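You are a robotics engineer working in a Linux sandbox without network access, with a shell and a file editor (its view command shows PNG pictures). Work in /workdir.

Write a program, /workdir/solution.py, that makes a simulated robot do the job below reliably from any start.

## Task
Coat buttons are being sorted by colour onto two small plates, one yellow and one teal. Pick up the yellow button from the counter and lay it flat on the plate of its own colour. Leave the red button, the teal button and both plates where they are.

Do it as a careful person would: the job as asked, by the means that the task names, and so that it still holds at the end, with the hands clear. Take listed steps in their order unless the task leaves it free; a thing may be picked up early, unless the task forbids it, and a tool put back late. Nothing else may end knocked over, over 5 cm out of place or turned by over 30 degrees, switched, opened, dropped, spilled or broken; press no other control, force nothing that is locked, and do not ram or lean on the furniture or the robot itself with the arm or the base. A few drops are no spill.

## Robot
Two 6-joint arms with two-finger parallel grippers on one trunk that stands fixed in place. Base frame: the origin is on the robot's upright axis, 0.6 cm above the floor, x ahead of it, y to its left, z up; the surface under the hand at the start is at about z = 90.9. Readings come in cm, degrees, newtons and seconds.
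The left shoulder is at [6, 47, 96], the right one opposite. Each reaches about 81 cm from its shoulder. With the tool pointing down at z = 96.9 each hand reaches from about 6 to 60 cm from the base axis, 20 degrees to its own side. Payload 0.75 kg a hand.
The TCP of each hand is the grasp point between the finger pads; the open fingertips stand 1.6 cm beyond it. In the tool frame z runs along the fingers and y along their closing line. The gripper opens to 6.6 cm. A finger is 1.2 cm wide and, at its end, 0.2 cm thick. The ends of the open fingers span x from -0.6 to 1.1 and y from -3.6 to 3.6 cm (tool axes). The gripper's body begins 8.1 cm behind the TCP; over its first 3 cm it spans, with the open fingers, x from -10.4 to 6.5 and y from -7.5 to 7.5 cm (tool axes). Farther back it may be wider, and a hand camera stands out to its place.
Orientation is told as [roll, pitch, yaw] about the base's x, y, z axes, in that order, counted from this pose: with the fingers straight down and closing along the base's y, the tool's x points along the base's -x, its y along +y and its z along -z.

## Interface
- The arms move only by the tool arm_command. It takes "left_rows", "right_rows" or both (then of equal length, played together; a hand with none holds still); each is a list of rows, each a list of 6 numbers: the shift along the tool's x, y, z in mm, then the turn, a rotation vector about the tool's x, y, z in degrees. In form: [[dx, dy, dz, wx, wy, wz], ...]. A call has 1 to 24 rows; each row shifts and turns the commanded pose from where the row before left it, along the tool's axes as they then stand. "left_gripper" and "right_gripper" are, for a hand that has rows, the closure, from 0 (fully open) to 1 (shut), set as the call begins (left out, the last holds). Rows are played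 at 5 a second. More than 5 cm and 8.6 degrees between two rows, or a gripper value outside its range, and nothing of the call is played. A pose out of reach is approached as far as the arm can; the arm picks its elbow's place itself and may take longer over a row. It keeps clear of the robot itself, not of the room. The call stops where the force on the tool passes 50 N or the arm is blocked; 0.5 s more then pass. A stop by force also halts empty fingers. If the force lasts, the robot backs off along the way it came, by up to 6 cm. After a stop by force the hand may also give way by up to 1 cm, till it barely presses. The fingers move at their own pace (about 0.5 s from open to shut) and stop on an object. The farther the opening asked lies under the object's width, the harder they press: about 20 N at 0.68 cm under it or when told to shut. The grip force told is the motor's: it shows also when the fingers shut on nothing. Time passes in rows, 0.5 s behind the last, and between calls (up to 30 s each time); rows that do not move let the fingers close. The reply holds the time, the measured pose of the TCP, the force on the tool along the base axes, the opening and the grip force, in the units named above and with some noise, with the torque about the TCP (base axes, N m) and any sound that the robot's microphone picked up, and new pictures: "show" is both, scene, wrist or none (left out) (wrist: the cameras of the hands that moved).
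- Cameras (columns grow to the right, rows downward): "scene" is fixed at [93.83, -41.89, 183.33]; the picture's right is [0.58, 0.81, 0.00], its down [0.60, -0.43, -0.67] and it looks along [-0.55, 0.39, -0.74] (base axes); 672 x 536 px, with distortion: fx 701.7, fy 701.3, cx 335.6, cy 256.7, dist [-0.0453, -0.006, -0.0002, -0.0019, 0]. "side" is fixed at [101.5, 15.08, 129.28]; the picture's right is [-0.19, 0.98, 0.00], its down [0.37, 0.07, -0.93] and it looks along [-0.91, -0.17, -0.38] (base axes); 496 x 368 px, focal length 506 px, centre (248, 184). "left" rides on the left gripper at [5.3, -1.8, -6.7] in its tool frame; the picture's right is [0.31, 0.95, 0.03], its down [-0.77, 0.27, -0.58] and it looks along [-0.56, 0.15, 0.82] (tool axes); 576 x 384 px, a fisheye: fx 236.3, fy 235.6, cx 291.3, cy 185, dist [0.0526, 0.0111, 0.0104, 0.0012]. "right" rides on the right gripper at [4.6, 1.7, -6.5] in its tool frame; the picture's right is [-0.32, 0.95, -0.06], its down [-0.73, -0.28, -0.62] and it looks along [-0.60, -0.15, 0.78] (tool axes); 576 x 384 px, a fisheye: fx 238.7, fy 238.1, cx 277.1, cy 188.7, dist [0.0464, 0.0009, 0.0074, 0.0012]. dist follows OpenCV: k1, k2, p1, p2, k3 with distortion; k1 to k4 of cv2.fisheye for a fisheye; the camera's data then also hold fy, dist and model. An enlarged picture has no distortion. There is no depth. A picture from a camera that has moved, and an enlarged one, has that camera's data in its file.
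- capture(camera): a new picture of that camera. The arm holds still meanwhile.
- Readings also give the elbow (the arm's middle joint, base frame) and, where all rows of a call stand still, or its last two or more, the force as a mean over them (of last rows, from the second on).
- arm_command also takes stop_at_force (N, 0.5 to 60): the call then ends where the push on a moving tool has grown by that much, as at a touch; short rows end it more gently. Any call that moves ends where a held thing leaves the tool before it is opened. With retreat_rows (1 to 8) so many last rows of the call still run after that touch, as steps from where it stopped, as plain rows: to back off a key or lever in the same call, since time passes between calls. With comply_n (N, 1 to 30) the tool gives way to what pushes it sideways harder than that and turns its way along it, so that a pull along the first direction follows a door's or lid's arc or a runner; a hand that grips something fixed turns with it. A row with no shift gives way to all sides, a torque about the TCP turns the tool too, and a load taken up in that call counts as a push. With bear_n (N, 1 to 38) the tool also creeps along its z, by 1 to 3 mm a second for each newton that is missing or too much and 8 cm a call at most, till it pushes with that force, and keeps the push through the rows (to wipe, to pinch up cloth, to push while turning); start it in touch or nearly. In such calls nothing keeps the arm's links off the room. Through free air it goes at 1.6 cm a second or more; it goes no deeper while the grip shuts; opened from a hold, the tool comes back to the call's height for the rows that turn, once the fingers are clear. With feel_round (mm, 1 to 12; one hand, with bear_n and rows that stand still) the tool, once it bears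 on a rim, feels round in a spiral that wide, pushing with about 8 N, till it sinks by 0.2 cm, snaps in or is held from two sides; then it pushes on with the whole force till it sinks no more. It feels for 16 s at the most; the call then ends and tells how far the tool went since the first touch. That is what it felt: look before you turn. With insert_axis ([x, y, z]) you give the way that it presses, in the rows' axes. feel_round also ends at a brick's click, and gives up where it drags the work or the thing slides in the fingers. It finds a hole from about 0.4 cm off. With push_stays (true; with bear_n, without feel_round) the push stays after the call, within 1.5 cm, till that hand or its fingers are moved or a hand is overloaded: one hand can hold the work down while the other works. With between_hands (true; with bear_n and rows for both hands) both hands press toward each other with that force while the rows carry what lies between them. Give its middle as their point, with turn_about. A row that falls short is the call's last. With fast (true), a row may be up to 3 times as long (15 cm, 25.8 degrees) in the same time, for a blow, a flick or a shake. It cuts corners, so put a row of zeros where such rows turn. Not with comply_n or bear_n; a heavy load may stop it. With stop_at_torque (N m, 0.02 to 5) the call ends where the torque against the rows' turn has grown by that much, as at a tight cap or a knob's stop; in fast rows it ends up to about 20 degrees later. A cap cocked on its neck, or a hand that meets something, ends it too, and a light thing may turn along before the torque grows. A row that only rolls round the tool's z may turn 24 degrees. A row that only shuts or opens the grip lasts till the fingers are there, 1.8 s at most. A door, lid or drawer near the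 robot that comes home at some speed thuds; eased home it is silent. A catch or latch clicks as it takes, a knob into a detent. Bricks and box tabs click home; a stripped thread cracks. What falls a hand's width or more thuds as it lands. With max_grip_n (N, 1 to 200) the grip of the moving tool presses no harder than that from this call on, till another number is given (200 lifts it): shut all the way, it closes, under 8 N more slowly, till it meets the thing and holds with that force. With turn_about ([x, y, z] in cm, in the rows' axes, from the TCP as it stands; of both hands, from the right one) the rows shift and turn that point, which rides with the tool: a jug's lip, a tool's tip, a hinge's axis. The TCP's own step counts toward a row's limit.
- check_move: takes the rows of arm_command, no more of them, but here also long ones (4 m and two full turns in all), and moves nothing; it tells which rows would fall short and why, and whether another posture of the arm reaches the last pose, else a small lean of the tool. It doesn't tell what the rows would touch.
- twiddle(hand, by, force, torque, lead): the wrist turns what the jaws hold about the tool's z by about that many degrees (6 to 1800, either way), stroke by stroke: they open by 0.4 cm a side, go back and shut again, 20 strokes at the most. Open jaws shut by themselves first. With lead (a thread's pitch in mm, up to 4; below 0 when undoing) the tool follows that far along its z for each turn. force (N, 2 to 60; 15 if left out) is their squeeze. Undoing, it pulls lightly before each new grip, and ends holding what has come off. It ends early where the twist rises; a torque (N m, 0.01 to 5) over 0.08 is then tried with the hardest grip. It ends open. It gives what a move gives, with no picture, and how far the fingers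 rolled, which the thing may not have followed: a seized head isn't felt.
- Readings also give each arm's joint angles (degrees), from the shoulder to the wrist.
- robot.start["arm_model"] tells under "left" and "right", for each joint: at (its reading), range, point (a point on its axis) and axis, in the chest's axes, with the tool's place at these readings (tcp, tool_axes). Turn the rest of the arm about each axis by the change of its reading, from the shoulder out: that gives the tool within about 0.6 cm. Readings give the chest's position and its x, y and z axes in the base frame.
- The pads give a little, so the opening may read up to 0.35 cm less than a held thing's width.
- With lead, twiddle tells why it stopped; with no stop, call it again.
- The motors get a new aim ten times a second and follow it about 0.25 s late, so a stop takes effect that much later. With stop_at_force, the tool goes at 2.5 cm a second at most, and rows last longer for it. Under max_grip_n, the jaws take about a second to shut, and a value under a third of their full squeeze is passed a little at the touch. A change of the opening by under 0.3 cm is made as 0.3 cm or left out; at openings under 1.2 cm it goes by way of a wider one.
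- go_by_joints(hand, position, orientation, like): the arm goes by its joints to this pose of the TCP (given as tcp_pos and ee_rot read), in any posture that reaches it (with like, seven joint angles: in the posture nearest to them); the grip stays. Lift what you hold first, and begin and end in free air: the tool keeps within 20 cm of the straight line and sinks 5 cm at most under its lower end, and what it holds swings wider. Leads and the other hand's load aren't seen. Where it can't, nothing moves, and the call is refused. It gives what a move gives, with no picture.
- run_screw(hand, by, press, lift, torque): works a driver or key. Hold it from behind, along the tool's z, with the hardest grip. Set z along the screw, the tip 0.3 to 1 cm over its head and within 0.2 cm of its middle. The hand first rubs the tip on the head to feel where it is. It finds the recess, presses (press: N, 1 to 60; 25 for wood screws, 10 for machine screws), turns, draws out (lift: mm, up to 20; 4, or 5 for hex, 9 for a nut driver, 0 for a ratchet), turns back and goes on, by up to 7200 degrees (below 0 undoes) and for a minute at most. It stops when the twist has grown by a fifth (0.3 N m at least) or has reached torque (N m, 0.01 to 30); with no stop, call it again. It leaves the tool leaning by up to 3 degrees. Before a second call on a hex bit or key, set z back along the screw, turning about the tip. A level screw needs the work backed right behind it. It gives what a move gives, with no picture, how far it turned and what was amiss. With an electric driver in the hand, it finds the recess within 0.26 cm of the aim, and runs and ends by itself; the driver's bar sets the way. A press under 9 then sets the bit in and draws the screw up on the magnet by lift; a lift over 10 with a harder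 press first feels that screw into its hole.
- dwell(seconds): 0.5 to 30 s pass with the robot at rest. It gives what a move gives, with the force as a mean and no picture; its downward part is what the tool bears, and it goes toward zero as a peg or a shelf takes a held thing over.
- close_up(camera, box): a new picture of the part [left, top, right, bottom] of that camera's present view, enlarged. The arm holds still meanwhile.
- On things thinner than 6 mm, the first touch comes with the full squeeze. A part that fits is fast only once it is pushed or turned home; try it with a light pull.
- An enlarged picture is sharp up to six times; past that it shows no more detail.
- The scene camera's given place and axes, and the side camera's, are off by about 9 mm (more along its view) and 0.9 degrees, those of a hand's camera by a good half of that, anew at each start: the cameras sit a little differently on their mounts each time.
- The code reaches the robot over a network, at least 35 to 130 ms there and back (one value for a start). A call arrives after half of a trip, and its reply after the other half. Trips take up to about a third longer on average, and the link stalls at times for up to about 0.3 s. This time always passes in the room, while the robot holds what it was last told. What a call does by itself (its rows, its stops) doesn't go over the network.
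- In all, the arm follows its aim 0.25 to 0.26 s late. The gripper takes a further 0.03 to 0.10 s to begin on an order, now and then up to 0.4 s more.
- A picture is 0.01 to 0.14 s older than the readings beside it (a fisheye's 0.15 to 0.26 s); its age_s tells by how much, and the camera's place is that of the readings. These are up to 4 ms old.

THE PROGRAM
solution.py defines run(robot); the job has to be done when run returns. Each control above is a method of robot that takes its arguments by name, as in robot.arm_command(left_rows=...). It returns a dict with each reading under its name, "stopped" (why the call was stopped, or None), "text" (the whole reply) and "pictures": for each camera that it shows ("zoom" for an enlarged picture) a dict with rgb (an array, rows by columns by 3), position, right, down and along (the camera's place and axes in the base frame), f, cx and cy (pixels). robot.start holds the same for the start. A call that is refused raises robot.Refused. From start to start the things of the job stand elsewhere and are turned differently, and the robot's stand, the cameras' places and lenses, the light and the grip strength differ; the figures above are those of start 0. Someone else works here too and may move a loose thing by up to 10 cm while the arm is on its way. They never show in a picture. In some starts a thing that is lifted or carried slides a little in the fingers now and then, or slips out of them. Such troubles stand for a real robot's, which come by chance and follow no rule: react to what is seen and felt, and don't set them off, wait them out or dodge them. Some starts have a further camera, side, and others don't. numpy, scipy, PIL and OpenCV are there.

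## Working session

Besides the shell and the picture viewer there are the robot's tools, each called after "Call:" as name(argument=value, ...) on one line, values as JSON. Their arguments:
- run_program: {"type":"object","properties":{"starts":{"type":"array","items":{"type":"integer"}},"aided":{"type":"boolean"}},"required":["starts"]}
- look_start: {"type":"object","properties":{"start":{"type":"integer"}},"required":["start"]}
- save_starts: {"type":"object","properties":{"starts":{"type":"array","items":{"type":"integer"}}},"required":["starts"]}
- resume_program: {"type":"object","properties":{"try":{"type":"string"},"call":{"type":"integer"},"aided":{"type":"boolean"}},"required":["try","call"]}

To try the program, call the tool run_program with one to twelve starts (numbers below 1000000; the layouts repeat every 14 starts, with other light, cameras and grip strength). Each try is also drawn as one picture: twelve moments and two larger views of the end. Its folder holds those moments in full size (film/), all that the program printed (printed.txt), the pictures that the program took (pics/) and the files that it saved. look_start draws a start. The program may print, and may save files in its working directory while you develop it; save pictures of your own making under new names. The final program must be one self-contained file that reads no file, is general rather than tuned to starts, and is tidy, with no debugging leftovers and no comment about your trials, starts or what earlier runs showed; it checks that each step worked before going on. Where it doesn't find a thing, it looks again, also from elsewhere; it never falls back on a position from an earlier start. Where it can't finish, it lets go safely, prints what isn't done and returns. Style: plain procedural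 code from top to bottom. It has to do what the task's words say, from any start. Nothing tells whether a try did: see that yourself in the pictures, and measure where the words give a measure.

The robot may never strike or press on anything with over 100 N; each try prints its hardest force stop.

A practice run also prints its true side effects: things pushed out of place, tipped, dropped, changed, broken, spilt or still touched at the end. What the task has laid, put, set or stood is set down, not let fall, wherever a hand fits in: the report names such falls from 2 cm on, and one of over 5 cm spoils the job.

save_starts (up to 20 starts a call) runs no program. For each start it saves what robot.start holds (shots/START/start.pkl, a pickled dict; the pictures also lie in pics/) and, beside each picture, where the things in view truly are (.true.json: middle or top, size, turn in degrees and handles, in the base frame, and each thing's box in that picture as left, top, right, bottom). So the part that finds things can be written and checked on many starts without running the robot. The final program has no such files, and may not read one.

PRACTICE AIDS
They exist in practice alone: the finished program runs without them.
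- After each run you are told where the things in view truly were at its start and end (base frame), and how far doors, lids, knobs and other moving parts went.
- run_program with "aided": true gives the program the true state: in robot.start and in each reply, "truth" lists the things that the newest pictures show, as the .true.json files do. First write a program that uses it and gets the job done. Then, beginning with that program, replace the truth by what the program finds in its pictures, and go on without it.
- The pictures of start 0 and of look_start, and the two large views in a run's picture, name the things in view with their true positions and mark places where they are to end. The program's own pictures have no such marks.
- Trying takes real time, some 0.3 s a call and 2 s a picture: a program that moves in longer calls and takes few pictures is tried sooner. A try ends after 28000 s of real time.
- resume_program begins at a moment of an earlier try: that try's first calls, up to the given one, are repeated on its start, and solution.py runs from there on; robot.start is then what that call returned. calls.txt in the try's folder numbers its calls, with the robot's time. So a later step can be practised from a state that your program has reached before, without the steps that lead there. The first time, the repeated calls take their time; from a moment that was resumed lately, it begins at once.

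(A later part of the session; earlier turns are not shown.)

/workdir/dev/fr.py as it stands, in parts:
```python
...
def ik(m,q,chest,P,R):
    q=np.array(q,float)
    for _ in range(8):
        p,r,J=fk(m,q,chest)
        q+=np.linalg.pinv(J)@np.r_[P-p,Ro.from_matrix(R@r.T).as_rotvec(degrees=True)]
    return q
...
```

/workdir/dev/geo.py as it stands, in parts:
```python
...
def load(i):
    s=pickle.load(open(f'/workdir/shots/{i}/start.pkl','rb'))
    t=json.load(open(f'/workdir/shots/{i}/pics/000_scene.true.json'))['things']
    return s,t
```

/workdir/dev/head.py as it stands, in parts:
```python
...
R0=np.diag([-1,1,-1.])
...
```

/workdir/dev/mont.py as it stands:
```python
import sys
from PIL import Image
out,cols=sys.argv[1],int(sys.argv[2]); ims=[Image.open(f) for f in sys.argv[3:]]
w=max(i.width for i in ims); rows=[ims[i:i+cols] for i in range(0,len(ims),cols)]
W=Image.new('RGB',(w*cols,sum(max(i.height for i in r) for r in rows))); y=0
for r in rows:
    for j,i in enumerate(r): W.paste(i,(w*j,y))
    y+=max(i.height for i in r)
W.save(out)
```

Call:
run_program(starts=[1,3,6,7,9,12], aided=true)

```text
start 1: the program ran to its end; ended at 41 s after 41 calls; force stops 0; side effects: none; picture: runs/004_start1/film.png
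truly, at the start (base frame, cm): coat button middle [32.7, 14.3, 92.6], turned 50.0 degrees; used plate middle [50.5, 7.4, 93.4], turned -87.0 degrees; coat button middle [40.6, -6.3, 92.6], turned 88.0 degrees; slow cooker dial middle [36.9, 48.7, 98.4], turned to 0.0 degrees (shut 0.0, open 150.0); small plate middle [55.8, 28.2, 93.4], turned 88.0 degrees; coat button middle [55.8, 28.2, 93.1], turned 88.0 degrees; dishwasher program dial middle [30.1, 16.3, 81.1], turned to 0.0 degrees (shut 0.0, open 240.0); slow cooker lid middle [51.2, 53.4, 113.0], turned -72.0 degrees; slow cooker middle [51.1, 53.4, 101.7], turned -72.0 degrees
truly, at the end (base frame, cm): coat button middle [50.6, 7.5, 93.1], turned 61.0 degrees; used plate middle [49.9, 7.0, 93.4], turned -87.0 degrees; coat button middle [40.6, -6.3, 92.6], turned 88.0 degrees; small plate middle [55.8, 28.2, 93.4], turned 88.0 degrees; coat button middle [55.8, 28.2, 93.1], turned 88.0 degrees; dishwasher program dial middle [30.1, 16.3, 81.1], turned to 0.0 degrees (shut 0.0, open 240.0); slow cooker dial middle [36.9, 48.7, 98.4], turned to 0.0 degrees (shut 0.0, open 150.0)
truly, parts that move: slow cooker dial turns from 0 (shut) to 150 (open) degrees: 0 at the start, 0 to 0 on the way, 0 at the end; dishwasher program dial turns from 0 (shut) to 240 (open) degrees: 0 at the start, 0 to 0 on the way, 0 at the end
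------------------------------------------------------------------------------------------------------------------------------------------------------------------------------------------------------------------------------------------------------------------------------------------------------------------------------------------------------------------------------------------------------------------------------------------------------------------------------------------------------------------------------------------------------------------------------------------------------------------------------------------------------------------------------------------------------------------------------------------------------------------------------------------------------------------------------------------------------------------------------------------------------------------------------------------------------------------------------------------------------------------------------------------------------------------------------------------------------------------------------------------------------------------------------------------------------------------------------------------------------------------------------------------------------------------------------------------------------------------------------------------------------------------------------------------------------------------------------------------------------------------------------------------------------------------------------------------------------------------------------------------------------------------------------------------------------------------------------------------------------------------------------------------------------------------------------------------------------------------------------------------------------------------------------------------------------------------------------------------------------------------------------------------------------------------------------------------------------------------------------------------------------------------------------------------------------------------------------------------------------------------------------------------------------------------------------------------------------------------------------------------------------------------------------------------------------------------------------------------------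---------------------------------------------------------------------------------------------------

start 3: the program ran to its end; ended at 45 s after 42 calls; force stops 0; side effects: the hand isn't clear of button; picture: runs/004_start3/film.png
truly, at the start (base frame, cm): coat button middle [34.0, 19.8, 91.3], turned -165.0 degrees; used plate middle [50.4, 5.1, 92.1], turned 87.0 degrees; small plate middle [55.3, 28.5, 92.1], turned 87.0 degrees; coat button middle [55.3, 28.5, 91.8], turned 87.0 degrees; slow cooker dial middle [36.7, 49.3, 97.0], turned to 0.0 degrees (shut 0.0, open 150.0); slow cooker lid middle [51.1, 53.7, 111.7], turned -73.0 degrees; slow cooker middle [51.0, 53.7, 100.4], turned -73.0 degrees; dishwasher program dial middle [29.5, 16.9, 79.8], turned to 0.0 degrees (shut 0.0, open 240.0); coat button middle [39.6, -5.8, 91.3], turned 87.0 degrees; faucet spout middle [67.6, -51.1, 111.7], turned to 0.0 degrees (shut -20.0, open 95.0); dishcloth middle [68.5, -45.1, 100.1], its own corners [[68.7, -50.9, 94.6], [69.1, -40.2, 95.0], [68.5, -39.9, 95.2], [68.7, -50.4, 95.3]], 15% lying open
truly, at the end (base frame, cm): coat button middle [50.0, 4.8, 91.8], turned -162.0 degrees; used plate middle [49.9, 4.5, 92.1], turned 87.0 degrees; coat button middle [39.6, -5.8, 91.3], turned 87.0 degrees; small plate middle [55.3, 28.5, 92.1], turned 87.0 degrees; coat button middle [55.3, 28.5, 91.8], turned 87.0 degrees; dishwasher program dial middle [29.5, 16.9, 79.8], turned to 0.0 degrees (shut 0.0, open 240.0); dishwasher start button middle [29.0, -11.1, 79.2], slid to -0.0 (shut 0.0, open 0.2); faucet spout middle [67.6, -51.1, 111.7], turned to 0.0 degrees (shut -20.0, open 95.0); dishcloth middle [68.5, -45.1, 100.1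], its own corners [[68.7, -50.9, 94.6], [69.1, -40.2, 95.0], [68.5, -39.9, 95.2], [68.7, -50.4, 95.3]], 15% lying open; dish soap bottle middle [75.5, -31.0, 105.6], turned -128.0 degrees
truly, parts that move: slow cooker dial turns from 0 (shut) to 150 (open) degrees: 0 at the start, 0 to 0 on the way, 0 at the end; dishwasher program dial turns from 0 (shut) to 240 (open) degrees: 0 at the start, 0 to 0 on the way, 0 at the end; faucet spout turns from -20 (shut) to 95 (open) degrees: 0 at the start, 0 to 0 on the way, 0 at the end; dishwasher start button slides from 0 (shut) to 2 (open) mm: -0 at the start, -0 to -0 on the way, -0 at the end
---------------------------------------------------------------------------------------------------------------------------------------------------------------------------------------------------------------------------------------------------------------------------------------------------------------------------------------------------------------------------------------------------------------------------------------------------------------------------------------------------------------------------------------------------------------------------------------------------------------------------------------------------------------------------------------------------------------------------------------------------------------------------------------------------------------------------------------------------------------------------------------------------------------------------------------------------------------------------------------------------------------------------------------------------------------------------------------------------------------------------------------------------------------------------------------------------------------------------------------------------------------------------------------------------------------------------------------------------------------------------------------------------------------------------------------------------------------------------------------------------------------------------------------------------------------------------------------------------------------------------------------------------------------------------------------------------------------------------------------------------------------------------------------------------------------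------------------------------------------------------------------------------------------------------------------------------------------------------------------------------------------------------------------------------------------------------------------------------------------------------------------------------------------------------------------------------------------------------------------------------------------------------------------------------------------------------------------------------------------------------------------------------------------------------------------------------------------------------------------------------------------------------------------------------------------------------------------------------------

start 6: the program ran to its end; ended at 39 s after 41 calls; force stops 0; side effects: none; picture: runs/004_start6/film.png
truly, at the start (base frame, cm): coat button middle [38.7, -2.7, 92.4], turned 149.0 degrees; used plate middle [50.4, 1.8, 93.2], turned -86.0 degrees; coat button middle [41.7, -9.2, 92.4], turned 91.0 degrees; dishwasher program dial middle [30.1, 12.8, 80.9], turned to 0.0 degrees (shut 0.0, open 240.0); small plate middle [55.1, 26.0, 93.2], turned 91.0 degrees; coat button middle [55.1, 26.0, 92.9], turned 91.0 degrees; slow cooker dial middle [35.2, 45.6, 98.2], turned to 0.0 degrees (shut 0.0, open 150.0)
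truly, at the end (base frame, cm): coat button middle [50.0, 1.6, 92.9], turned 160.0 degrees; used plate middle [50.2, 1.7, 93.2], turned -86.0 degrees; coat button middle [41.7, -9.2, 92.4], turned 91.0 degrees; small plate middle [55.1, 26.0, 93.2], turned 91.0 degrees; coat button middle [55.1, 26.0, 92.9], turned 91.0 degrees; dishwasher program dial middle [30.1, 12.8, 80.9], turned to 0.0 degrees (shut 0.0, open 240.0); dish soap bottle middle [80.2, -30.2, 106.8], turned -154.0 degrees
truly, parts that move: dishwasher program dial turns from 0 (shut) to 240 (open) degrees: 0 at the start, 0 to 0 on the way, 0 at the end; slow cooker dial turns from 0 (shut) to 150 (open) degrees: 0 at the start, 0 to 0 on the way, 0 at the end
--------------------------------------------------------------------------------------------------------------------------------------------------------------------------------------------------------------------------------------------------------------------------------------------------------------------------------------------------------------------------------------------------------------------------------------------------------------------------------------------------------------------------------------------------------------------------------------------------------------------------------------------------------------------------------------------------------------------------------------------------------------------------------------------------------------------------------------------------------------------------------------------------------------------------------------------------------------------------------------------------------------------------------------------------------------------------------------------------------------------------------------------------------------------------------------------------------------------------------------------------------------------------------------------------------------------------------------------------------------------------------------------------------------------------------------------------------------------------------------------------------------------------------------------------------------------------------------------------------------------------------------------------------------------------------------------------------------------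-------------------------------------------------------------------------------------------------------------------------------------------------------------------------------------------------------------------------------------------------------------------------------------------------------------------------------------------------------------------------------------------------------------------------------------------------------------------------------------------------------------------------------------------------------------------------------------------------------------------------------------------------------------------------------------------------------------------------------------------------------------------------------------------------------------------------------------------------------------------------------

start 7: the program ran to its end; ended at 41 s after 40 calls; force stops 0; side effects: none; picture: runs/004_start7/film.png
truly, at the start (base frame, cm): coat button middle [34.5, 12.6, 92.7], turned 38.0 degrees; used plate middle [50.2, 12.4, 93.5], turned 5.0 degrees; small plate middle [50.4, 39.5, 93.5], turned 96.0 degrees; coat button middle [50.4, 39.5, 93.2], turned 96.0 degrees; slow cooker dial middle [28.7, 57.1, 98.4], turned to 0.0 degrees (shut 0.0, open 150.0); slow cooker lid middle [42.2, 63.7, 113.1], turned -64.0 degrees; slow cooker middle [42.1, 63.7, 101.8], turned -64.0 degrees; dishwasher program dial middle [26.7, 24.0, 81.2], turned to 0.0 degrees (shut 0.0, open 240.0); coat button middle [40.3, 3.2, 92.7], turned 96.0 degrees
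truly, at the end (base frame, cm): coat button middle [49.4, 12.0, 93.2], turned 55.0 degrees; used plate middle [49.8, 11.9, 93.5], turned 6.0 degrees; coat button middle [40.3, 3.2, 92.7], turned 96.0 degrees; small plate middle [50.4, 39.5, 93.5], turned 96.0 degrees; coat button middle [50.4, 39.5, 93.2], turned 96.0 degrees; dishwasher start button middle [30.7, -3.7, 80.6], slid to -0.0 (shut 0.0, open 0.2); dishwasher program dial middle [26.7, 24.0, 81.2], turned to 0.0 degrees (shut 0.0, open 240.0); dish soap bottle middle [74.6, -16.5, 107.0], turned -116.0 degrees; lid middle [74.6, -16.5, 120.7], turned -116.0 degrees
truly, parts that move: slow cooker dial turns from 0 (shut) to 150 (open) degrees: 0 at the start, 0 to 0 on the way, 0 at the end; dishwasher program dial turns from 0 (shut) to 240 (open) degrees: 0 at the start, 0 to 0 on the way, 0 at the end; dishwasher start button slides from 0 (shut) to 2 (open) mm: -0 at the start, -0 to -0 on the way, -0 at the end
------------------------------------------------------------------------------------------------------------------------------------------------------------------------------------------------------------------------------------------------------------------------------------------------------------------------------------------------------------------------------------------------------------------------------------------------------------------------------------------------------------------------------------------------------------------------------------------------------------------------------------------------------------------------------------------------------------------------------------------------------------------------------------------------------------------------------------------------------------------------------------------------------------------------------------------------------------------------------------------------------------------------------------------------------------------------------------------------------------------------------------------------------------------------------------------------------------------------------------------------------------------------------------------------------------------------------------------------------------------------------------------------------------------------------------------------------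---------------------------------------------------------------------------------------------------------------------------------------------------------------------------------------------------------------------------------------------------------------------------------------------------------------------------------------------------------------------------------------------------------------------------------------------------------------------------------------------------------------------------------------------------------------------------------------------------------------------------------------------------------------------------------------------------------------------------------------------------------------------------------------------------------------------------------------------------------------------------------------------------------------------------------------------------------------------------------------------------------------------------------------------------------------------------------------------------------------------------------------------

start 9: the program ran to its end; ended at 44 s after 42 calls; force stops 0; side effects: button was dragged, not carried; picture: runs/004_start9/film.png
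truly, at the start (base frame, cm): coat button middle [36.0, 10.1, 92.6], turned -38.0 degrees; used plate middle [49.3, -5.5, 93.4], turned -1.0 degrees; coat button middle [37.9, -13.3, 92.6], turned 87.0 degrees; small plate middle [53.5, 21.0, 93.4], turned 87.0 degrees; coat button middle [53.5, 21.0, 93.1], turned 87.0 degrees; slow cooker dial middle [34.8, 41.7, 98.4], turned to 0.0 degrees (shut 0.0, open 150.0); slow cooker lid middle [49.1, 46.2, 113.0], turned -73.0 degrees; slow cooker middle [49.1, 46.2, 101.7], turned -73.0 degrees
truly, at the end (base frame, cm): coat button middle [33.4, 2.5, 92.6], turned -55.0 degrees; used plate middle [48.1, -4.7, 93.4], turned -1.0 degrees; coat button middle [37.9, -13.3, 92.6], turned 87.0 degrees; slow cooker dial middle [34.8, 41.7, 98.4], turned to 0.0 degrees (shut 0.0, open 150.0); small plate middle [53.5, 21.0, 93.4], turned 87.0 degrees; coat button middle [53.5, 21.0, 93.1], turned 87.0 degrees; slow cooker lid middle [49.1, 46.2, 113.0], turned -73.0 degrees; slow cooker middle [49.1, 46.2, 101.7], turned -73.0 degrees; dish soap bottle middle [72.4, -40.2, 107.0], turned -69.0 degrees
truly, parts that move: slow cooker dial turns from 0 (shut) to 150 (open) degrees: 0 at the start, 0 to 0 on the way, 0 at the end
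------------------------------------------------------------------------------------------------------------------------------------------------------------------------------------------------------------------------------------------------------------------------------------------------------------------------------------------------------------------------------------------------------------------------------------------------------------------------------------------------------------------------------------------------------------------------------------------------------------------------------------------------------------------------------------------------------------------------------------------------------------------------------------------------------------------------------------------------------------------------------------------------------------------------------------------------------------------------------------------------------------------------------------------------------------------------------------------------------------------------------------------------------------------------------------------------------------------------------------------------------------------------------------------------------------------------------------------------------------------------------------------------------------------------------------------------------------------------------------------------------------------------------------------------------------------------------------------------------------------------------------------------------------------------------------------------------------------------------------------------------------------------------------------------------------------------------------------------------------------------------------------------------------------------------------------------------------------------------------------------------------------------------------------------------------------------------------------------------------------------------------------------------------------------------------------------------------------------------------------------------------------------------------------------------------------------------------------------------------------------------------------------------------------------------------------------------------------------------------------------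---------------------------------------------------------------------------------------------------

start 12: the program ran to its end; ended at 40 s after 40 calls; force stops 0; side effects: none; picture: runs/004_start12/film.png
truly, at the start (base frame, cm): coat button middle [38.1, 1.6, 91.1], turned -37.0 degrees; used plate middle [54.0, 6.7, 91.9], turned -82.0 degrees; coat button middle [43.0, -6.2, 91.1], turned 87.0 degrees; dishwasher program dial middle [32.8, 16.5, 79.7], turned to 0.0 degrees (shut 0.0, open 240.0); dishwasher start button middle [32.4, -11.5, 79.1], slid to -0.0 (shut 0.0, open 0.2); small plate middle [58.6, 28.1, 91.9], turned 87.0 degrees; coat button middle [58.6, 28.1, 91.6], turned 87.0 degrees; slow cooker dial middle [40.0, 48.9, 96.9], turned to 0.0 degrees (shut 0.0, open 150.0)
truly, at the end (base frame, cm): coat button middle [54.0, 6.5, 91.6], turned -21.0 degrees; used plate middle [53.6, 6.1, 91.9], turned -82.0 degrees; coat button middle [43.0, -6.2, 91.1], turned 87.0 degrees; small plate middle [58.6, 28.1, 91.9], turned 87.0 degrees; coat button middle [58.6, 28.1, 91.6], turned 87.0 degrees; dishwasher program dial middle [32.8, 16.5, 79.7], turned to 0.0 degrees (shut 0.0, open 240.0); slow cooker dial middle [40.0, 48.9, 96.9], turned to 0.0 degrees (shut 0.0, open 150.0)
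truly, parts that move: dishwasher program dial turns from 0 (shut) to 240 (open) degrees: 0 at the start, 0 to 0 on the way, 0 at the end; dishwasher start button slides from 0 (shut) to 2 (open) mm: -0 at the start, -0 to -0 on the way, -0 at the end; slow cooker dial turns from 0 (shut) to 150 (open) degrees: 0 at the start, 0 to 0 on the way, 0 at the end
----------------------------------------------------------------------------------------------------------------------------------------------------------------------------------------------------------------------------------------------------------------------------------------------------------------------------------------------------------------------------------------------------------------------------------------------------------------------------------------------------------------------------------------------------------------------------------------------------------------------------------------------------------------------------------------------------------------------------------------------------------------------------------------------------------------------------------------------------------------------------------------------------------------------------------------------------------------------------------------------------------------------------------------------------------------------------------------------------------------------------------------------------------------------------------------------------------------------------------------------------------------------------------------------------------------------------------------------------------------------------------------------------------------------------------------------------------------------------------------------------------------------------------------------------------------------------------------------------------------------------------------------------------------------------------------------------------------------------------------------------------------------------------------------------------------------------------------------------------------------------------------------------------------------------------------------------------------------------------------------------------------------------------------------------------------------------------------------------------------------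-----------------------------------------------------------------------------------------------------------------------------------------------------------------------------------------------------------------------------------------------------------------------------------------------------------------------------------------------------------------------------------------------------------------------------------------------------------------------------
```

```bash
cd /workdir; for s in 1 9 12; do echo == $s; grep -v '^---' runs/004_start$s/printed.txt | cut -c1-125; done; cd runs/004_start9/pics; ls *.png | tr '\n' ' '; python3 /workdir/dev/mont.py /workdir/pics/a.png 3 $(ls *_right.png | tail -n +2 | head -6)
```

```text
== 1
 1 park    [ 23.8  -32.31 116.16] err [-0.2  -0.31  0.16] [-0.5 -0.1  0.1] F [6.8, 8.0, 6.5] 6.6 
 2 view    [ 45.38  11.95 100.99] err [ 0.15 -0.   -0.41] [-0.1  0.1 -0.1] F [-18.5, 16.1, -9.3] 6.6 
 3 view    [ 45.26  11.88 101.41] err [ 0.11 -0.14  0.01] [0.1 0.2 0.3] F [11.6, -9.9, 3.4] 6.6 
 4 view    [ 45.29  11.99 100.94] err [ 0.06 -0.03 -0.46] [-0.1  0.4  0. ] F [15.5, -13.7, 3.8] 3.8 
lean 5 13
 7 hover   [32.74 14.22 99.25] err [ 0.11 -0.02  0.2 ] [-0.4 -0.4  0. ] F [12.1, -14.8, 2.4] 3.8 
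 8 hover   [32.64 14.26 99.1 ] err [ 0.02 -0.07  0.05] [-0.2 -0.1  0. ] F [10.3, -14.0, 1.3] 3.8 
11 low     [32.7  14.3  95.82] err [ 0.03 -0.    0.27] [-0.1 -0.2  0. ] F [0.9, -2.1, 6.0] 3.8 
12 low     [32.67 14.34 95.19] err [-0.02  0.   -0.06] [-0.1 -0.2  0. ] F [0.9, -0.8, 7.8] 3.8 
15 touch   [32.76 14.21 94.89] err [ 0.13 -0.01  0.1 ] [ 0.2 -0.5  0. ] F [1.1, -1.4, 6.0] 3.8 
16 touch   [32.56 14.48 94.36] err [-0.2   0.01 -0.13] [0.2 0.4 0. ] F [1.6, -2.0, 6.7] 3.8 
17 touch   [32.61 14.43 94.16] err [-0.13  0.01  0.2 ] [0.2 0.3 0.2] F [2.1, -0.8, 18.9] 3.8 
18 touch   [32.6  14.44 94.17] err [-0.14  0.01  0.41] [ 0.  -0.5  0.3] F [-2.0, 5.2, 24.0] 3.8 
19 touch   [32.6  14.44 94.17] err [-0.14  0.01  0.4 ] [-0.1 -0.5  0.3] F [-15.1, 18.9, 18.2] 3.8 
20 touch   [32.61 14.43 94.16] err [-0.13  0.01  0.39] [-0.1 -0.4  0.3] F [-21.5, 26.9, 20.8] 3.8 
24 shut t 23.4 [32.38, 13.94, 94.14] [-0.4, -5.7, -50.2] F [-16.6, 18.2, 21.2] T [0.54, 0.75, -0.08] w 2.11 32.7 [51.3, 12.0,
24 lift    [33.09 14.59 95.95] err [ 0.18  0.47 -1.51] [-0.6  1.  -0.8] F [-3.9, 3.4, -8.0] 2.11 
25 lift    [32.79 14.59 96.82] err [-0.01  0.24 -0.64] [-0.3  1.   0.2] F [2.2, -1.1, -8.3] 2.11 
28 carry   [50.36  7.46 97.48] err [ 0.08 -0.05  0.14] [0.5 0.  0. ] F [-22.5, 19.5, -6.6] 2.11 
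29 carry   [50.47  7.47 97.24] err [ 0.16  0.03 -0.1 ] [ 0.2  0.1 -0.3] F [20.6, -18.4, 6.5] 2.11 
32 lower   [50.37  7.58 95.05] err [ 0.01  0.05 -0.69] [ 0.1  0.9 -0.4] F [26.9, -24.4, 3.5] 2.11 
33 set     [50.32  7.64 94.97] err [-0.07  0.06  0.32] [-0.4 -0.3  0.1] F [24.4, -21.9, 4.8] 2.11 
34 set     [50.38  7.42 95.43] err [ 0.13 -0.06  0.86] [-0.  -1.   0.2] F [-21.8, 20.2, -6.3] 2.11 
35 set     [50.37  7.41 95.21] err [ 0.12 -0.08  0.18] [-0.  -0.6  0.2] F [-1.3, 1.2, 2.4] 2.11 
36 set     [50.23  7.57 94.9 ] err [-0.09 -0.05  0.09] [0.  0.2 0. ] F [-4.6, 4.5, 3.0] 2.11 
38 open t 39.0 [50.32, 7.69, 94.92] [0.1, -12.8, -41.5] F [7.8, -6.9, 8.7] T [-0.11, -0.03, 0.0] w 3.81 0.1 [41.6, 43.1, 0.0,
38 up      [50.19  7.78 97.63] err [-0.16 -0.02 -0.29] [ 0.2  0.6 -0.3] F [-23.9, 20.0, -7.5] 3.81 
== 9
 1 park    [ 23.92  32.16 116.06] err [-0.08  0.16  0.06] [ 0.2  0.2 -0.3] F [9.5, -8.9, 9.4] 6.6 
 2 view    [ 44.29 -10.31 101.09] err [ 0.05 -0.01 -0.31] [-0.3  0.3  0.1] F [-18.0, -17.6, -6.3] 6.6 
 3 view    [ 44.41 -10.28 101.32] err [ 0.16 -0.07 -0.08] [-0.3 -0.1  0.1] F [-7.1, -6.9, -9.0] 6.6 
 4 view    [ 44.43 -10.33 101.22] err [ 0.14 -0.12 -0.18] [-0.1 -0.   0.1] F [18.6, 17.1, 5.4] 3.81 
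lean 27 14
 7 hover   [35.64  9.5  98.73] err [-0.13  0.04 -0.21] [ 1.1  0.4 -0.5] F [-13.7, -27.2, -5.1] 3.81 
 8 hover   [35.55  9.72 98.98] err [0.02 0.22 0.04] [ 0.1 -0.1  0.1] F [-15.0, -27.3, -7.6] 3.81 
11 low     [32.85  0.91 94.93] err [-0.07 -0.07 -0.51] [-0.2  0.5 -0.4] F [10.0, 20.2, 0.6] 3.81 
12 low     [32.87  0.96 95.12] err [-0.01 -0.06 -0.02] [-0.2 -0.2 -0.1] F [11.6, 19.5, 1.4] 3.81 
15 touch   [32.89  0.96 94.88] err [-0.   -0.08  0.16] [-0.1 -0.4  0.4] F [-3.2, -5.3, 1.2] 3.81 
16 touch   [32.77  0.96 94.33] err [-0.06  0.02 -0.15] [0.1 0.2 0.1] F [-4.6, -9.8, 0.2] 3.81 
17 touch   [32.81  0.99 94.25] err [-0.02  0.    0.32] [ 0.1 -0.1 -0.5] F [2.3, 3.7, 15.9] 3.78 
18 touch   [32.81  1.   94.25] err [-0.01  0.01  0.4 ] [ 0.  -0.3 -0.5] F [0.3, -0.9, 18.7] 3.78 
19 touch   [32.82  0.99 94.23] err [-0.01 -0.    0.38] [-0.2 -0.3 -0.1] F [-2.0, -4.5, 22.0] 3.75 
20 touch   [32.83  0.98 94.23] err [-0.02 -0.02  0.4 ] [ 0.  -0.5  0.1] F [-10.2, -20.2, 19.1] 3.78 
24 shut t 25.0 [32.45, 1.55, 94.21] [0.7, -28.2, 60.1] F [-3.4, -4.0, 15.9] T [-0.41, 0.39, 0.0] w 1.71 21.4 [61.4, 23.3, 0.0
24 lift    [33.06  0.58 95.48] err [-0.24 -0.4  -2.05] [0.4 2.1 0.7] F [-1.2, -1.4, -9.2] 0.0 
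25 lift    [33.06  0.89 97.44] err [ 0.03 -0.24 -0.09] [0.3 0.3 0.1] F [1.6, 1.6, -9.6] 0.0 
28 carry   [49.02 -5.62 97.74] err [0.28 0.11 0.5 ] [-1.1 -0.4 -0. ] F [-18.8, -16.5, -5.4] 0.0 
29 carry   [49.25 -5.99 97.62] err [ 0.19 -0.32  0.38] [ 0.  -0.2  0.4] F [4.4, 2.6, 5.5] 0.0 
32 lower   [48.89 -6.01 95.52] err [-0.08 -0.08 -0.12] [-0.1  0.4  0.1] F [3.3, 2.5, 6.3] 0.0 
33 set     [48.81 -5.84 94.93] err [-0.02  0.09 -0.19] [ 0.2 -0.  -0. ] F [-2.3, -2.8, 3.7] 0.0 
34 set     [48.92 -5.7  94.75] err [0.16 0.12 0.22] [ 0.2 -0.5 -0. ] F [7.3, 7.8, 11.2] 0.0 
35 set     [48.96 -5.7  94.74] err [0.19 0.09 0.39] [-0.4 -0.8 -0.2] F [-1.2, -0.5, 8.1] 0.0 
36 set     [48.96 -5.71 94.74] err [0.18 0.08 0.4 ] [-0.3 -0.8 -0. ] F [0.7, 2.3, 8.8] 0.0 
37 set     [48.95 -5.7  94.73] err [0.18 0.1  0.39] [ 0.1 -0.8 -0.1] F [13.3, 14.2, 15.3] 0.0 
39 open t 42.6 [49.09, -5.82, 94.8] [-0.1, -27.9, 43.7] F [-2.8, -3.5, -0.2] T [0.11, -0.17, 0.01] w 3.78 0.1 [43.8, 31.8, 0.
39 up      [48.67 -6.35 95.92] err [-0.67 -0.09 -1.88] [-0.2 -1.  -0.2] F [-1.9, -1.8, -9.3] 3.81 
== 12
 1 park    [ 24.09 -32.13 116.06] err [ 0.09 -0.13  0.06] [-0.7 -0.4 -0. ] F [7.7, 7.5, 8.5] 6.59 
 2 view    [48.74 11.09 99.34] err [ 0.15 -0.02 -0.56] [ 0.4  0.2 -0.1] F [-26.3, 21.7, -10.2] 6.59 
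 3 view    [48.69 11.11 99.99] err [ 0.1  -0.04  0.09] [ 0.5 -0.  -0. ] F [-14.5, 12.0, -10.8] 6.59 
 4 view    [48.85 11.27 99.74] err [ 0.12  0.19 -0.16] [-0.2  0.1 -0.1] F [25.6, -20.8, 9.3] 3.78 
lean 12 20
 7 hover   [38.05  1.81 97.03] err [ 0.    0.08 -0.51] [-0.6  0.4  0.1] F [17.8, -24.5, 4.9] 3.78 
 8 hover   [37.89  1.77 97.45] err [-0.06 -0.07 -0.09] [-0.2  0.1  0.4] F [4.3, -7.2, -4.8] 3.78 
11 low     [37.89  1.65 94.47] err [ 0.04 -0.14  0.43] [ 0.  -0.5  0.1] F [2.3, -4.7, 7.7] 3.78 
12 low     [37.92  1.7  93.63] err [ 0.02 -0.09 -0.11] [-0.  0. -0.] F [-1.8, 1.3, 3.0] 3.78 
15 touch   [38.04  1.72 93.24] err [0.07 0.02 0.01] [0.  0.1 0.1] F [3.9, -6.8, 6.5] 3.78 
16 touch   [38.03  1.76 93.05] err [0.03 0.04 0.21] [0.  0.1 0.1] F [8.6, -13.9, 14.9] 3.78 
17 touch   [38.02  1.78 93.06] err [0.01 0.04 0.41] [ 0.  -0.7  0.1] F [8.3, -10.8, 17.7] 3.78 
18 touch   [38.02  1.79 93.06] err [0.   0.04 0.4 ] [ 0.  -0.7  0.1] F [-12.8, 18.1, 7.5] 3.78 
19 touch   [38.02  1.78 93.04] err [0.01 0.04 0.38] [ 0.1 -0.4 -0. ] F [-15.4, 22.2, 9.1] 3.78 
23 shut t 22.7 [37.52, 1.34, 93.01] [-0.4, -12.4, -54.6] F [-16.5, 16.8, 7.8] T [-0.03, 0.03, -0.08] w 2.11 32.6 [55.3, 33.8,
23 lift    [38.49  2.21 95.36] err [-0.08  0.63 -0.98] [-0.4  0.9 -0.4] F [-7.5, 10.8, -7.8] 2.11 
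24 lift    [38.3   1.99 95.59] err [-0.01  0.35 -0.75] [-0.2  0.7 -0.1] F [-4.0, 5.7, -9.1] 2.11 
27 carry   [53.86  6.65 95.85] err [ 0.33 -0.13  0.05] [ 0.9 -0.1 -0.1] F [-27.5, 22.1, -6.8] 2.11 
28 carry   [53.95  7.15 94.55] err [ 0.07  0.31 -1.25] [-0.2  1.  -0.2] F [28.1, -21.8, 5.8] 2.11 
31 lower   [53.77  7.04 94.08] err [ 0.01  0.11 -0.12] [-0.1 -0.1 -0. ] F [28.6, -24.0, 3.2] 2.11 
32 set     [53.67  6.93 93.98] err [ 0.   -0.04  0.3 ] [-0.  -0.2 -0. ] F [22.1, -17.4, 5.2] 2.11 
33 set     [53.64  6.91 93.69] err [-0.01 -0.07  0.11] [-0.  -0.3 -0. ] F [7.2, -6.3, 7.4] 2.11 
34 set     [53.72  6.84 93.69] err [ 0.1  -0.07  0.4 ] [-0.  -0.6 -0. ] F [6.5, -4.8, 7.8] 2.11 
35 set     [53.72  6.84 93.69] err [ 0.1  -0.07  0.4 ] [-0.  -0.6 -0. ] F [-1.3, 0.8, 6.8] 2.11 
37 open t 37.9 [53.84, 6.94, 93.7] [-0.3, -20.6, -39.7] F [-15.4, 13.6, 1.0] T [-0.32, -0.29, 0.04] w 3.78 0.1 [39.8, 44.8, 0
37 up      [53.74  7.04 95.99] err [-0.14  0.01 -0.71] [-0.   1.   0.3] F [-27.1, 24.3, -8.4] 3.78 
000_left.png 000_right.png 000_scene.png 000_side.png 006_right.png 007_zoom.png 011_right.png 012_zoom.png 015_right.png 016_zoom.png 025_right.png 026_zoom.png 031_right.png 032_zoom.png 035_right.png 036_zoom.png 047_right.png 048_zoom.png 049_scene.png 
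```

View /workdir/pics/a.png

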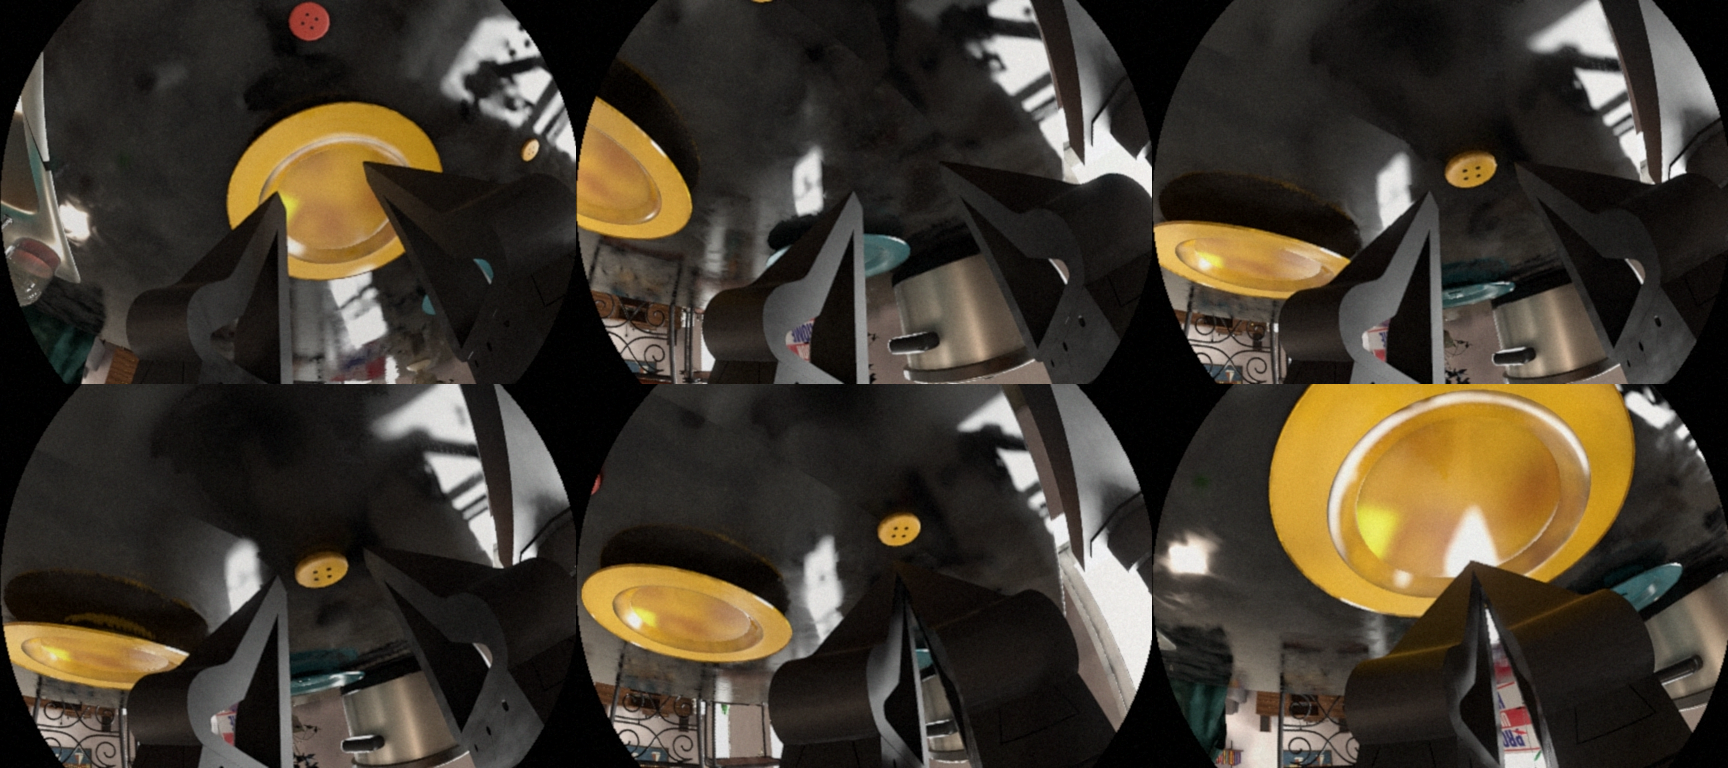

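```bash
cd /workdir/dev; cat > fr2.py <<'E'
from fr import *
import glob, matplotlib; matplotlib.use('Agg')
E
python3 -c "import matplotlib; print(matplotlib.__version__)"; cat > fr2.py <<'E'
from fr import *
import glob
ix=[0,1,3,4,5,6]
for d in sorted(glob.glob('../runs/004*')):
    L=pickle.load(open(d+'/log.pkl','rb')); h='right' if d.endswith('t9') else 'left'
    s=L[0][3]; m=s['arm_model'][h]; ch=s['chest position']
    P=np.array(s[h+'_tcp_pos']); R=R0.copy(); P[2]+=0.6; qp=np.array(s[h+'_joint angles']); A=[];B=[]
    for n,tag,k,r in L[1:]:
        if h+'_rows' not in k: continue
        for row in k[h+'_rows']:
            P=P+R@row[:3]/10; R=R@Ro.from_rotvec(row[3:],degrees=True).as_matrix()
        q=np.array(r[h+'_joint angles']); qc=ik(m,q,ch,P,R)
        if d.endswith('t12'): print('%-7s'%tag,'dq',(q-qp)[ix].round(1),'lead',(qc-q)[ix].round(1),q[3])
        if tag not in('touch','set','shut','open'): A.append((q-qp)[ix]);B.append((qc-q)[ix])
        qp=q
    A=np.array(A);B=np.array(B)
    print(d[-7:],' '.join('[%.2f %.2f]'%(np.median(B[A[:,j]<-0.25,j]),np.median(B[A[:,j]>0.25,j])) for j in range(6)))
E
python3 fr2.py 2>/dev/null; cd ../runs; python3 - <<'E'
import glob
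from PIL import Image
ds=sorted(glob.glob('004*'))
W=Image.new('RGB',(288*7,288*6))
for i,d in enumerate(ds):
    for j,f in enumerate(sorted(glob.glob(d+'/pics/*zoom.png'))):
        W.paste(Image.open(f).resize((288,288)),(288*j,288*i))
W.resize((1680,1440)).save('/workdir/pics/a.png')
E
```

```text
_start1 [-0.10 0.15] [-1.99 0.36] [-1.60 -0.43] [-0.02 0.11] [0.46 0.88] [-0.08 0.04]
view    dq [-19.8  33.9 -37.6   0.5  -1.9 -59.7] lead [-0.1  0.4 -1.9  0.1  0.9  0.1] 38.0
view    dq [ 0.   0.  -1.2  0.1  1.1  0. ] lead [ 0.  -1.4 -1.  -0.4  0.3  0. ] 36.8
view    dq [ 0.   0.1  0.2 -0.7 -0.2  0.1] lead [ 0.2 -2.  -0.1 -0.2 -0.1  0. ] 37.0
hover   dq [ 15.   -9.2  22.2  -0.4 -19.8   0.2] lead [ 0.2 -2.2 -0.5 -0.2  0.3  0.1] 59.2
hover   dq [ 0.  -0.4 -0.1  0.3  0.3 -0.3] lead [ 0.1 -2.2 -1.2  0.1  0.5  0.2] 59.1
low     dq [ 0.   0.3  5.3  0.3 -6.3  0.2] lead [-0.1  0.2 -0.5  0.1  0.2  0.1] 64.4
low     dq [-0.1  0.6  0.4  0.  -0.5 -0.1] lead [-0.1  0.1 -0.4  0.1  0.1  0.1] 64.8
touch   dq [-0.1  0.3  0.3  0.  -0.4 -0.1] lead [-0.1 -0.1 -0.1  0.1 -0.3  0. ] 65.1
touch   dq [ 0.   0.   0.3  0.  -0.5 -0.1] lead [-0.1 -0.2  0.5  0.1 -0.7  0.2] 65.4
touch   dq [ 0.  -0.6  1.2  0.  -1.3  0. ] lead [-0.   0.4  0.1  0.1 -0.3  0.4] 66.6
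touch   dq [0.  0.  0.1 0.  0.  0. ] lead [ 0.   1.1 -0.9  0.1  0.2  0.5] 66.7
touch   dq [ 0.   0.2 -0.4  0.1  0.4  0.1] lead [ 0.1  1.6 -1.  -0.   0.3  0.5] 66.3
shut    dq [ 0.6  0.2 -0.3  0.2  0.1  0.5] lead [-0.5  1.4 -0.7 -0.2  0.2 -0. ] 66.0
lift    dq [-1.2 -0.1 -4.6 -0.6  6.  -0.5] lead [-0.1 -1.1 -1.3  0.   0.6 -0.2] 61.4
lift    dq [ 0.3  0.  -0.4  0.1  0.3 -0.1] lead [ 0.1 -1.9 -1.4  0.2  0.6 -0.1] 61.0
carry   dq [-14.5  12.7 -21.6   1.1   0.1  -0.1] lead [-0.2 -0.4 -0.5 -0.1 -0.2  0.1] 39.4
carry   dq [-0.1  0.1  1.9 -1.  -1.   0.3] lead [ 0.1 -2.4 -0.1 -0.  -0.1  0.1] 41.3
lower   dq [ 0.1 -1.5  4.1  0.  -3.6 -0.1] lead [ 0.3 -2.4 -0.6  0.1  0.3  0.3] 45.4
set     dq [ 0.1 -0.1  0.4  0.1 -0.4  0.1] lead [ 0.3 -2.2  0.   0.  -0.3  0.2] 45.8
set     dq [ 0.1 -0.1  0.6  0.  -0.7  0. ] lead [ 0.1 -0.2 -0.5  0.1  0.2  0.1] 46.4
set     dq [ 0.   0.   0.1  0.  -0.3  0. ] lead [ 0.1  0.2 -0.6  0.1  0.4  0. ] 46.5
set     dq [ 0.   0.   0.   0.  -0.1  0. ] lead [-0.   0.5 -0.6  0.1  0.7 -0.1] 46.5
open    dq [-0.3  0.   0.   0.3  0.1  0. ] lead [ 0.3  0.5 -0.6 -0.2  0.6 -0.1] 46.5
up      dq [ 0.1  1.8 -8.  -0.3  7.8 -0.5] lead [ 0.3  0.  -1.5 -0.3  0.4  0.3] 38.5
start12 [-0.12 0.19] [-2.20 0.10] [-1.34 -0.47] [-0.23 0.09] [0.24 0.47] [0.12 0.14]
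_start3 [-0.17 -0.04] [-1.75 0.35] [-1.44 -0.74] [0.08 0.03] [0.51 0.83] [-0.23 -0.12]
_start6 [-0.12 0.19] [-1.39 0.74] [-2.40 -1.29] [-0.21 -0.01] [0.57 1.00] [0.02 0.25]
_start7 [-0.25 0.02] [-1.97 0.16] [-1.49 -0.34] [-0.20 -0.00] [0.28 0.76] [-0.15 0.02]
_start9 [-0.11 0.19] [-2.10 0.30] [-1.50 -0.20] [-0.06 -0.07] [-0.01 0.83] [-0.07 0.23]Traceback (most recent call last):
  File "<string>", line 1, in <module>
    import matplotlib; print(matplotlib.__version__)
    ^^^^^^^^^^^^^^^^^
ModuleNotFoundError: No module named 'matplotlib'
```

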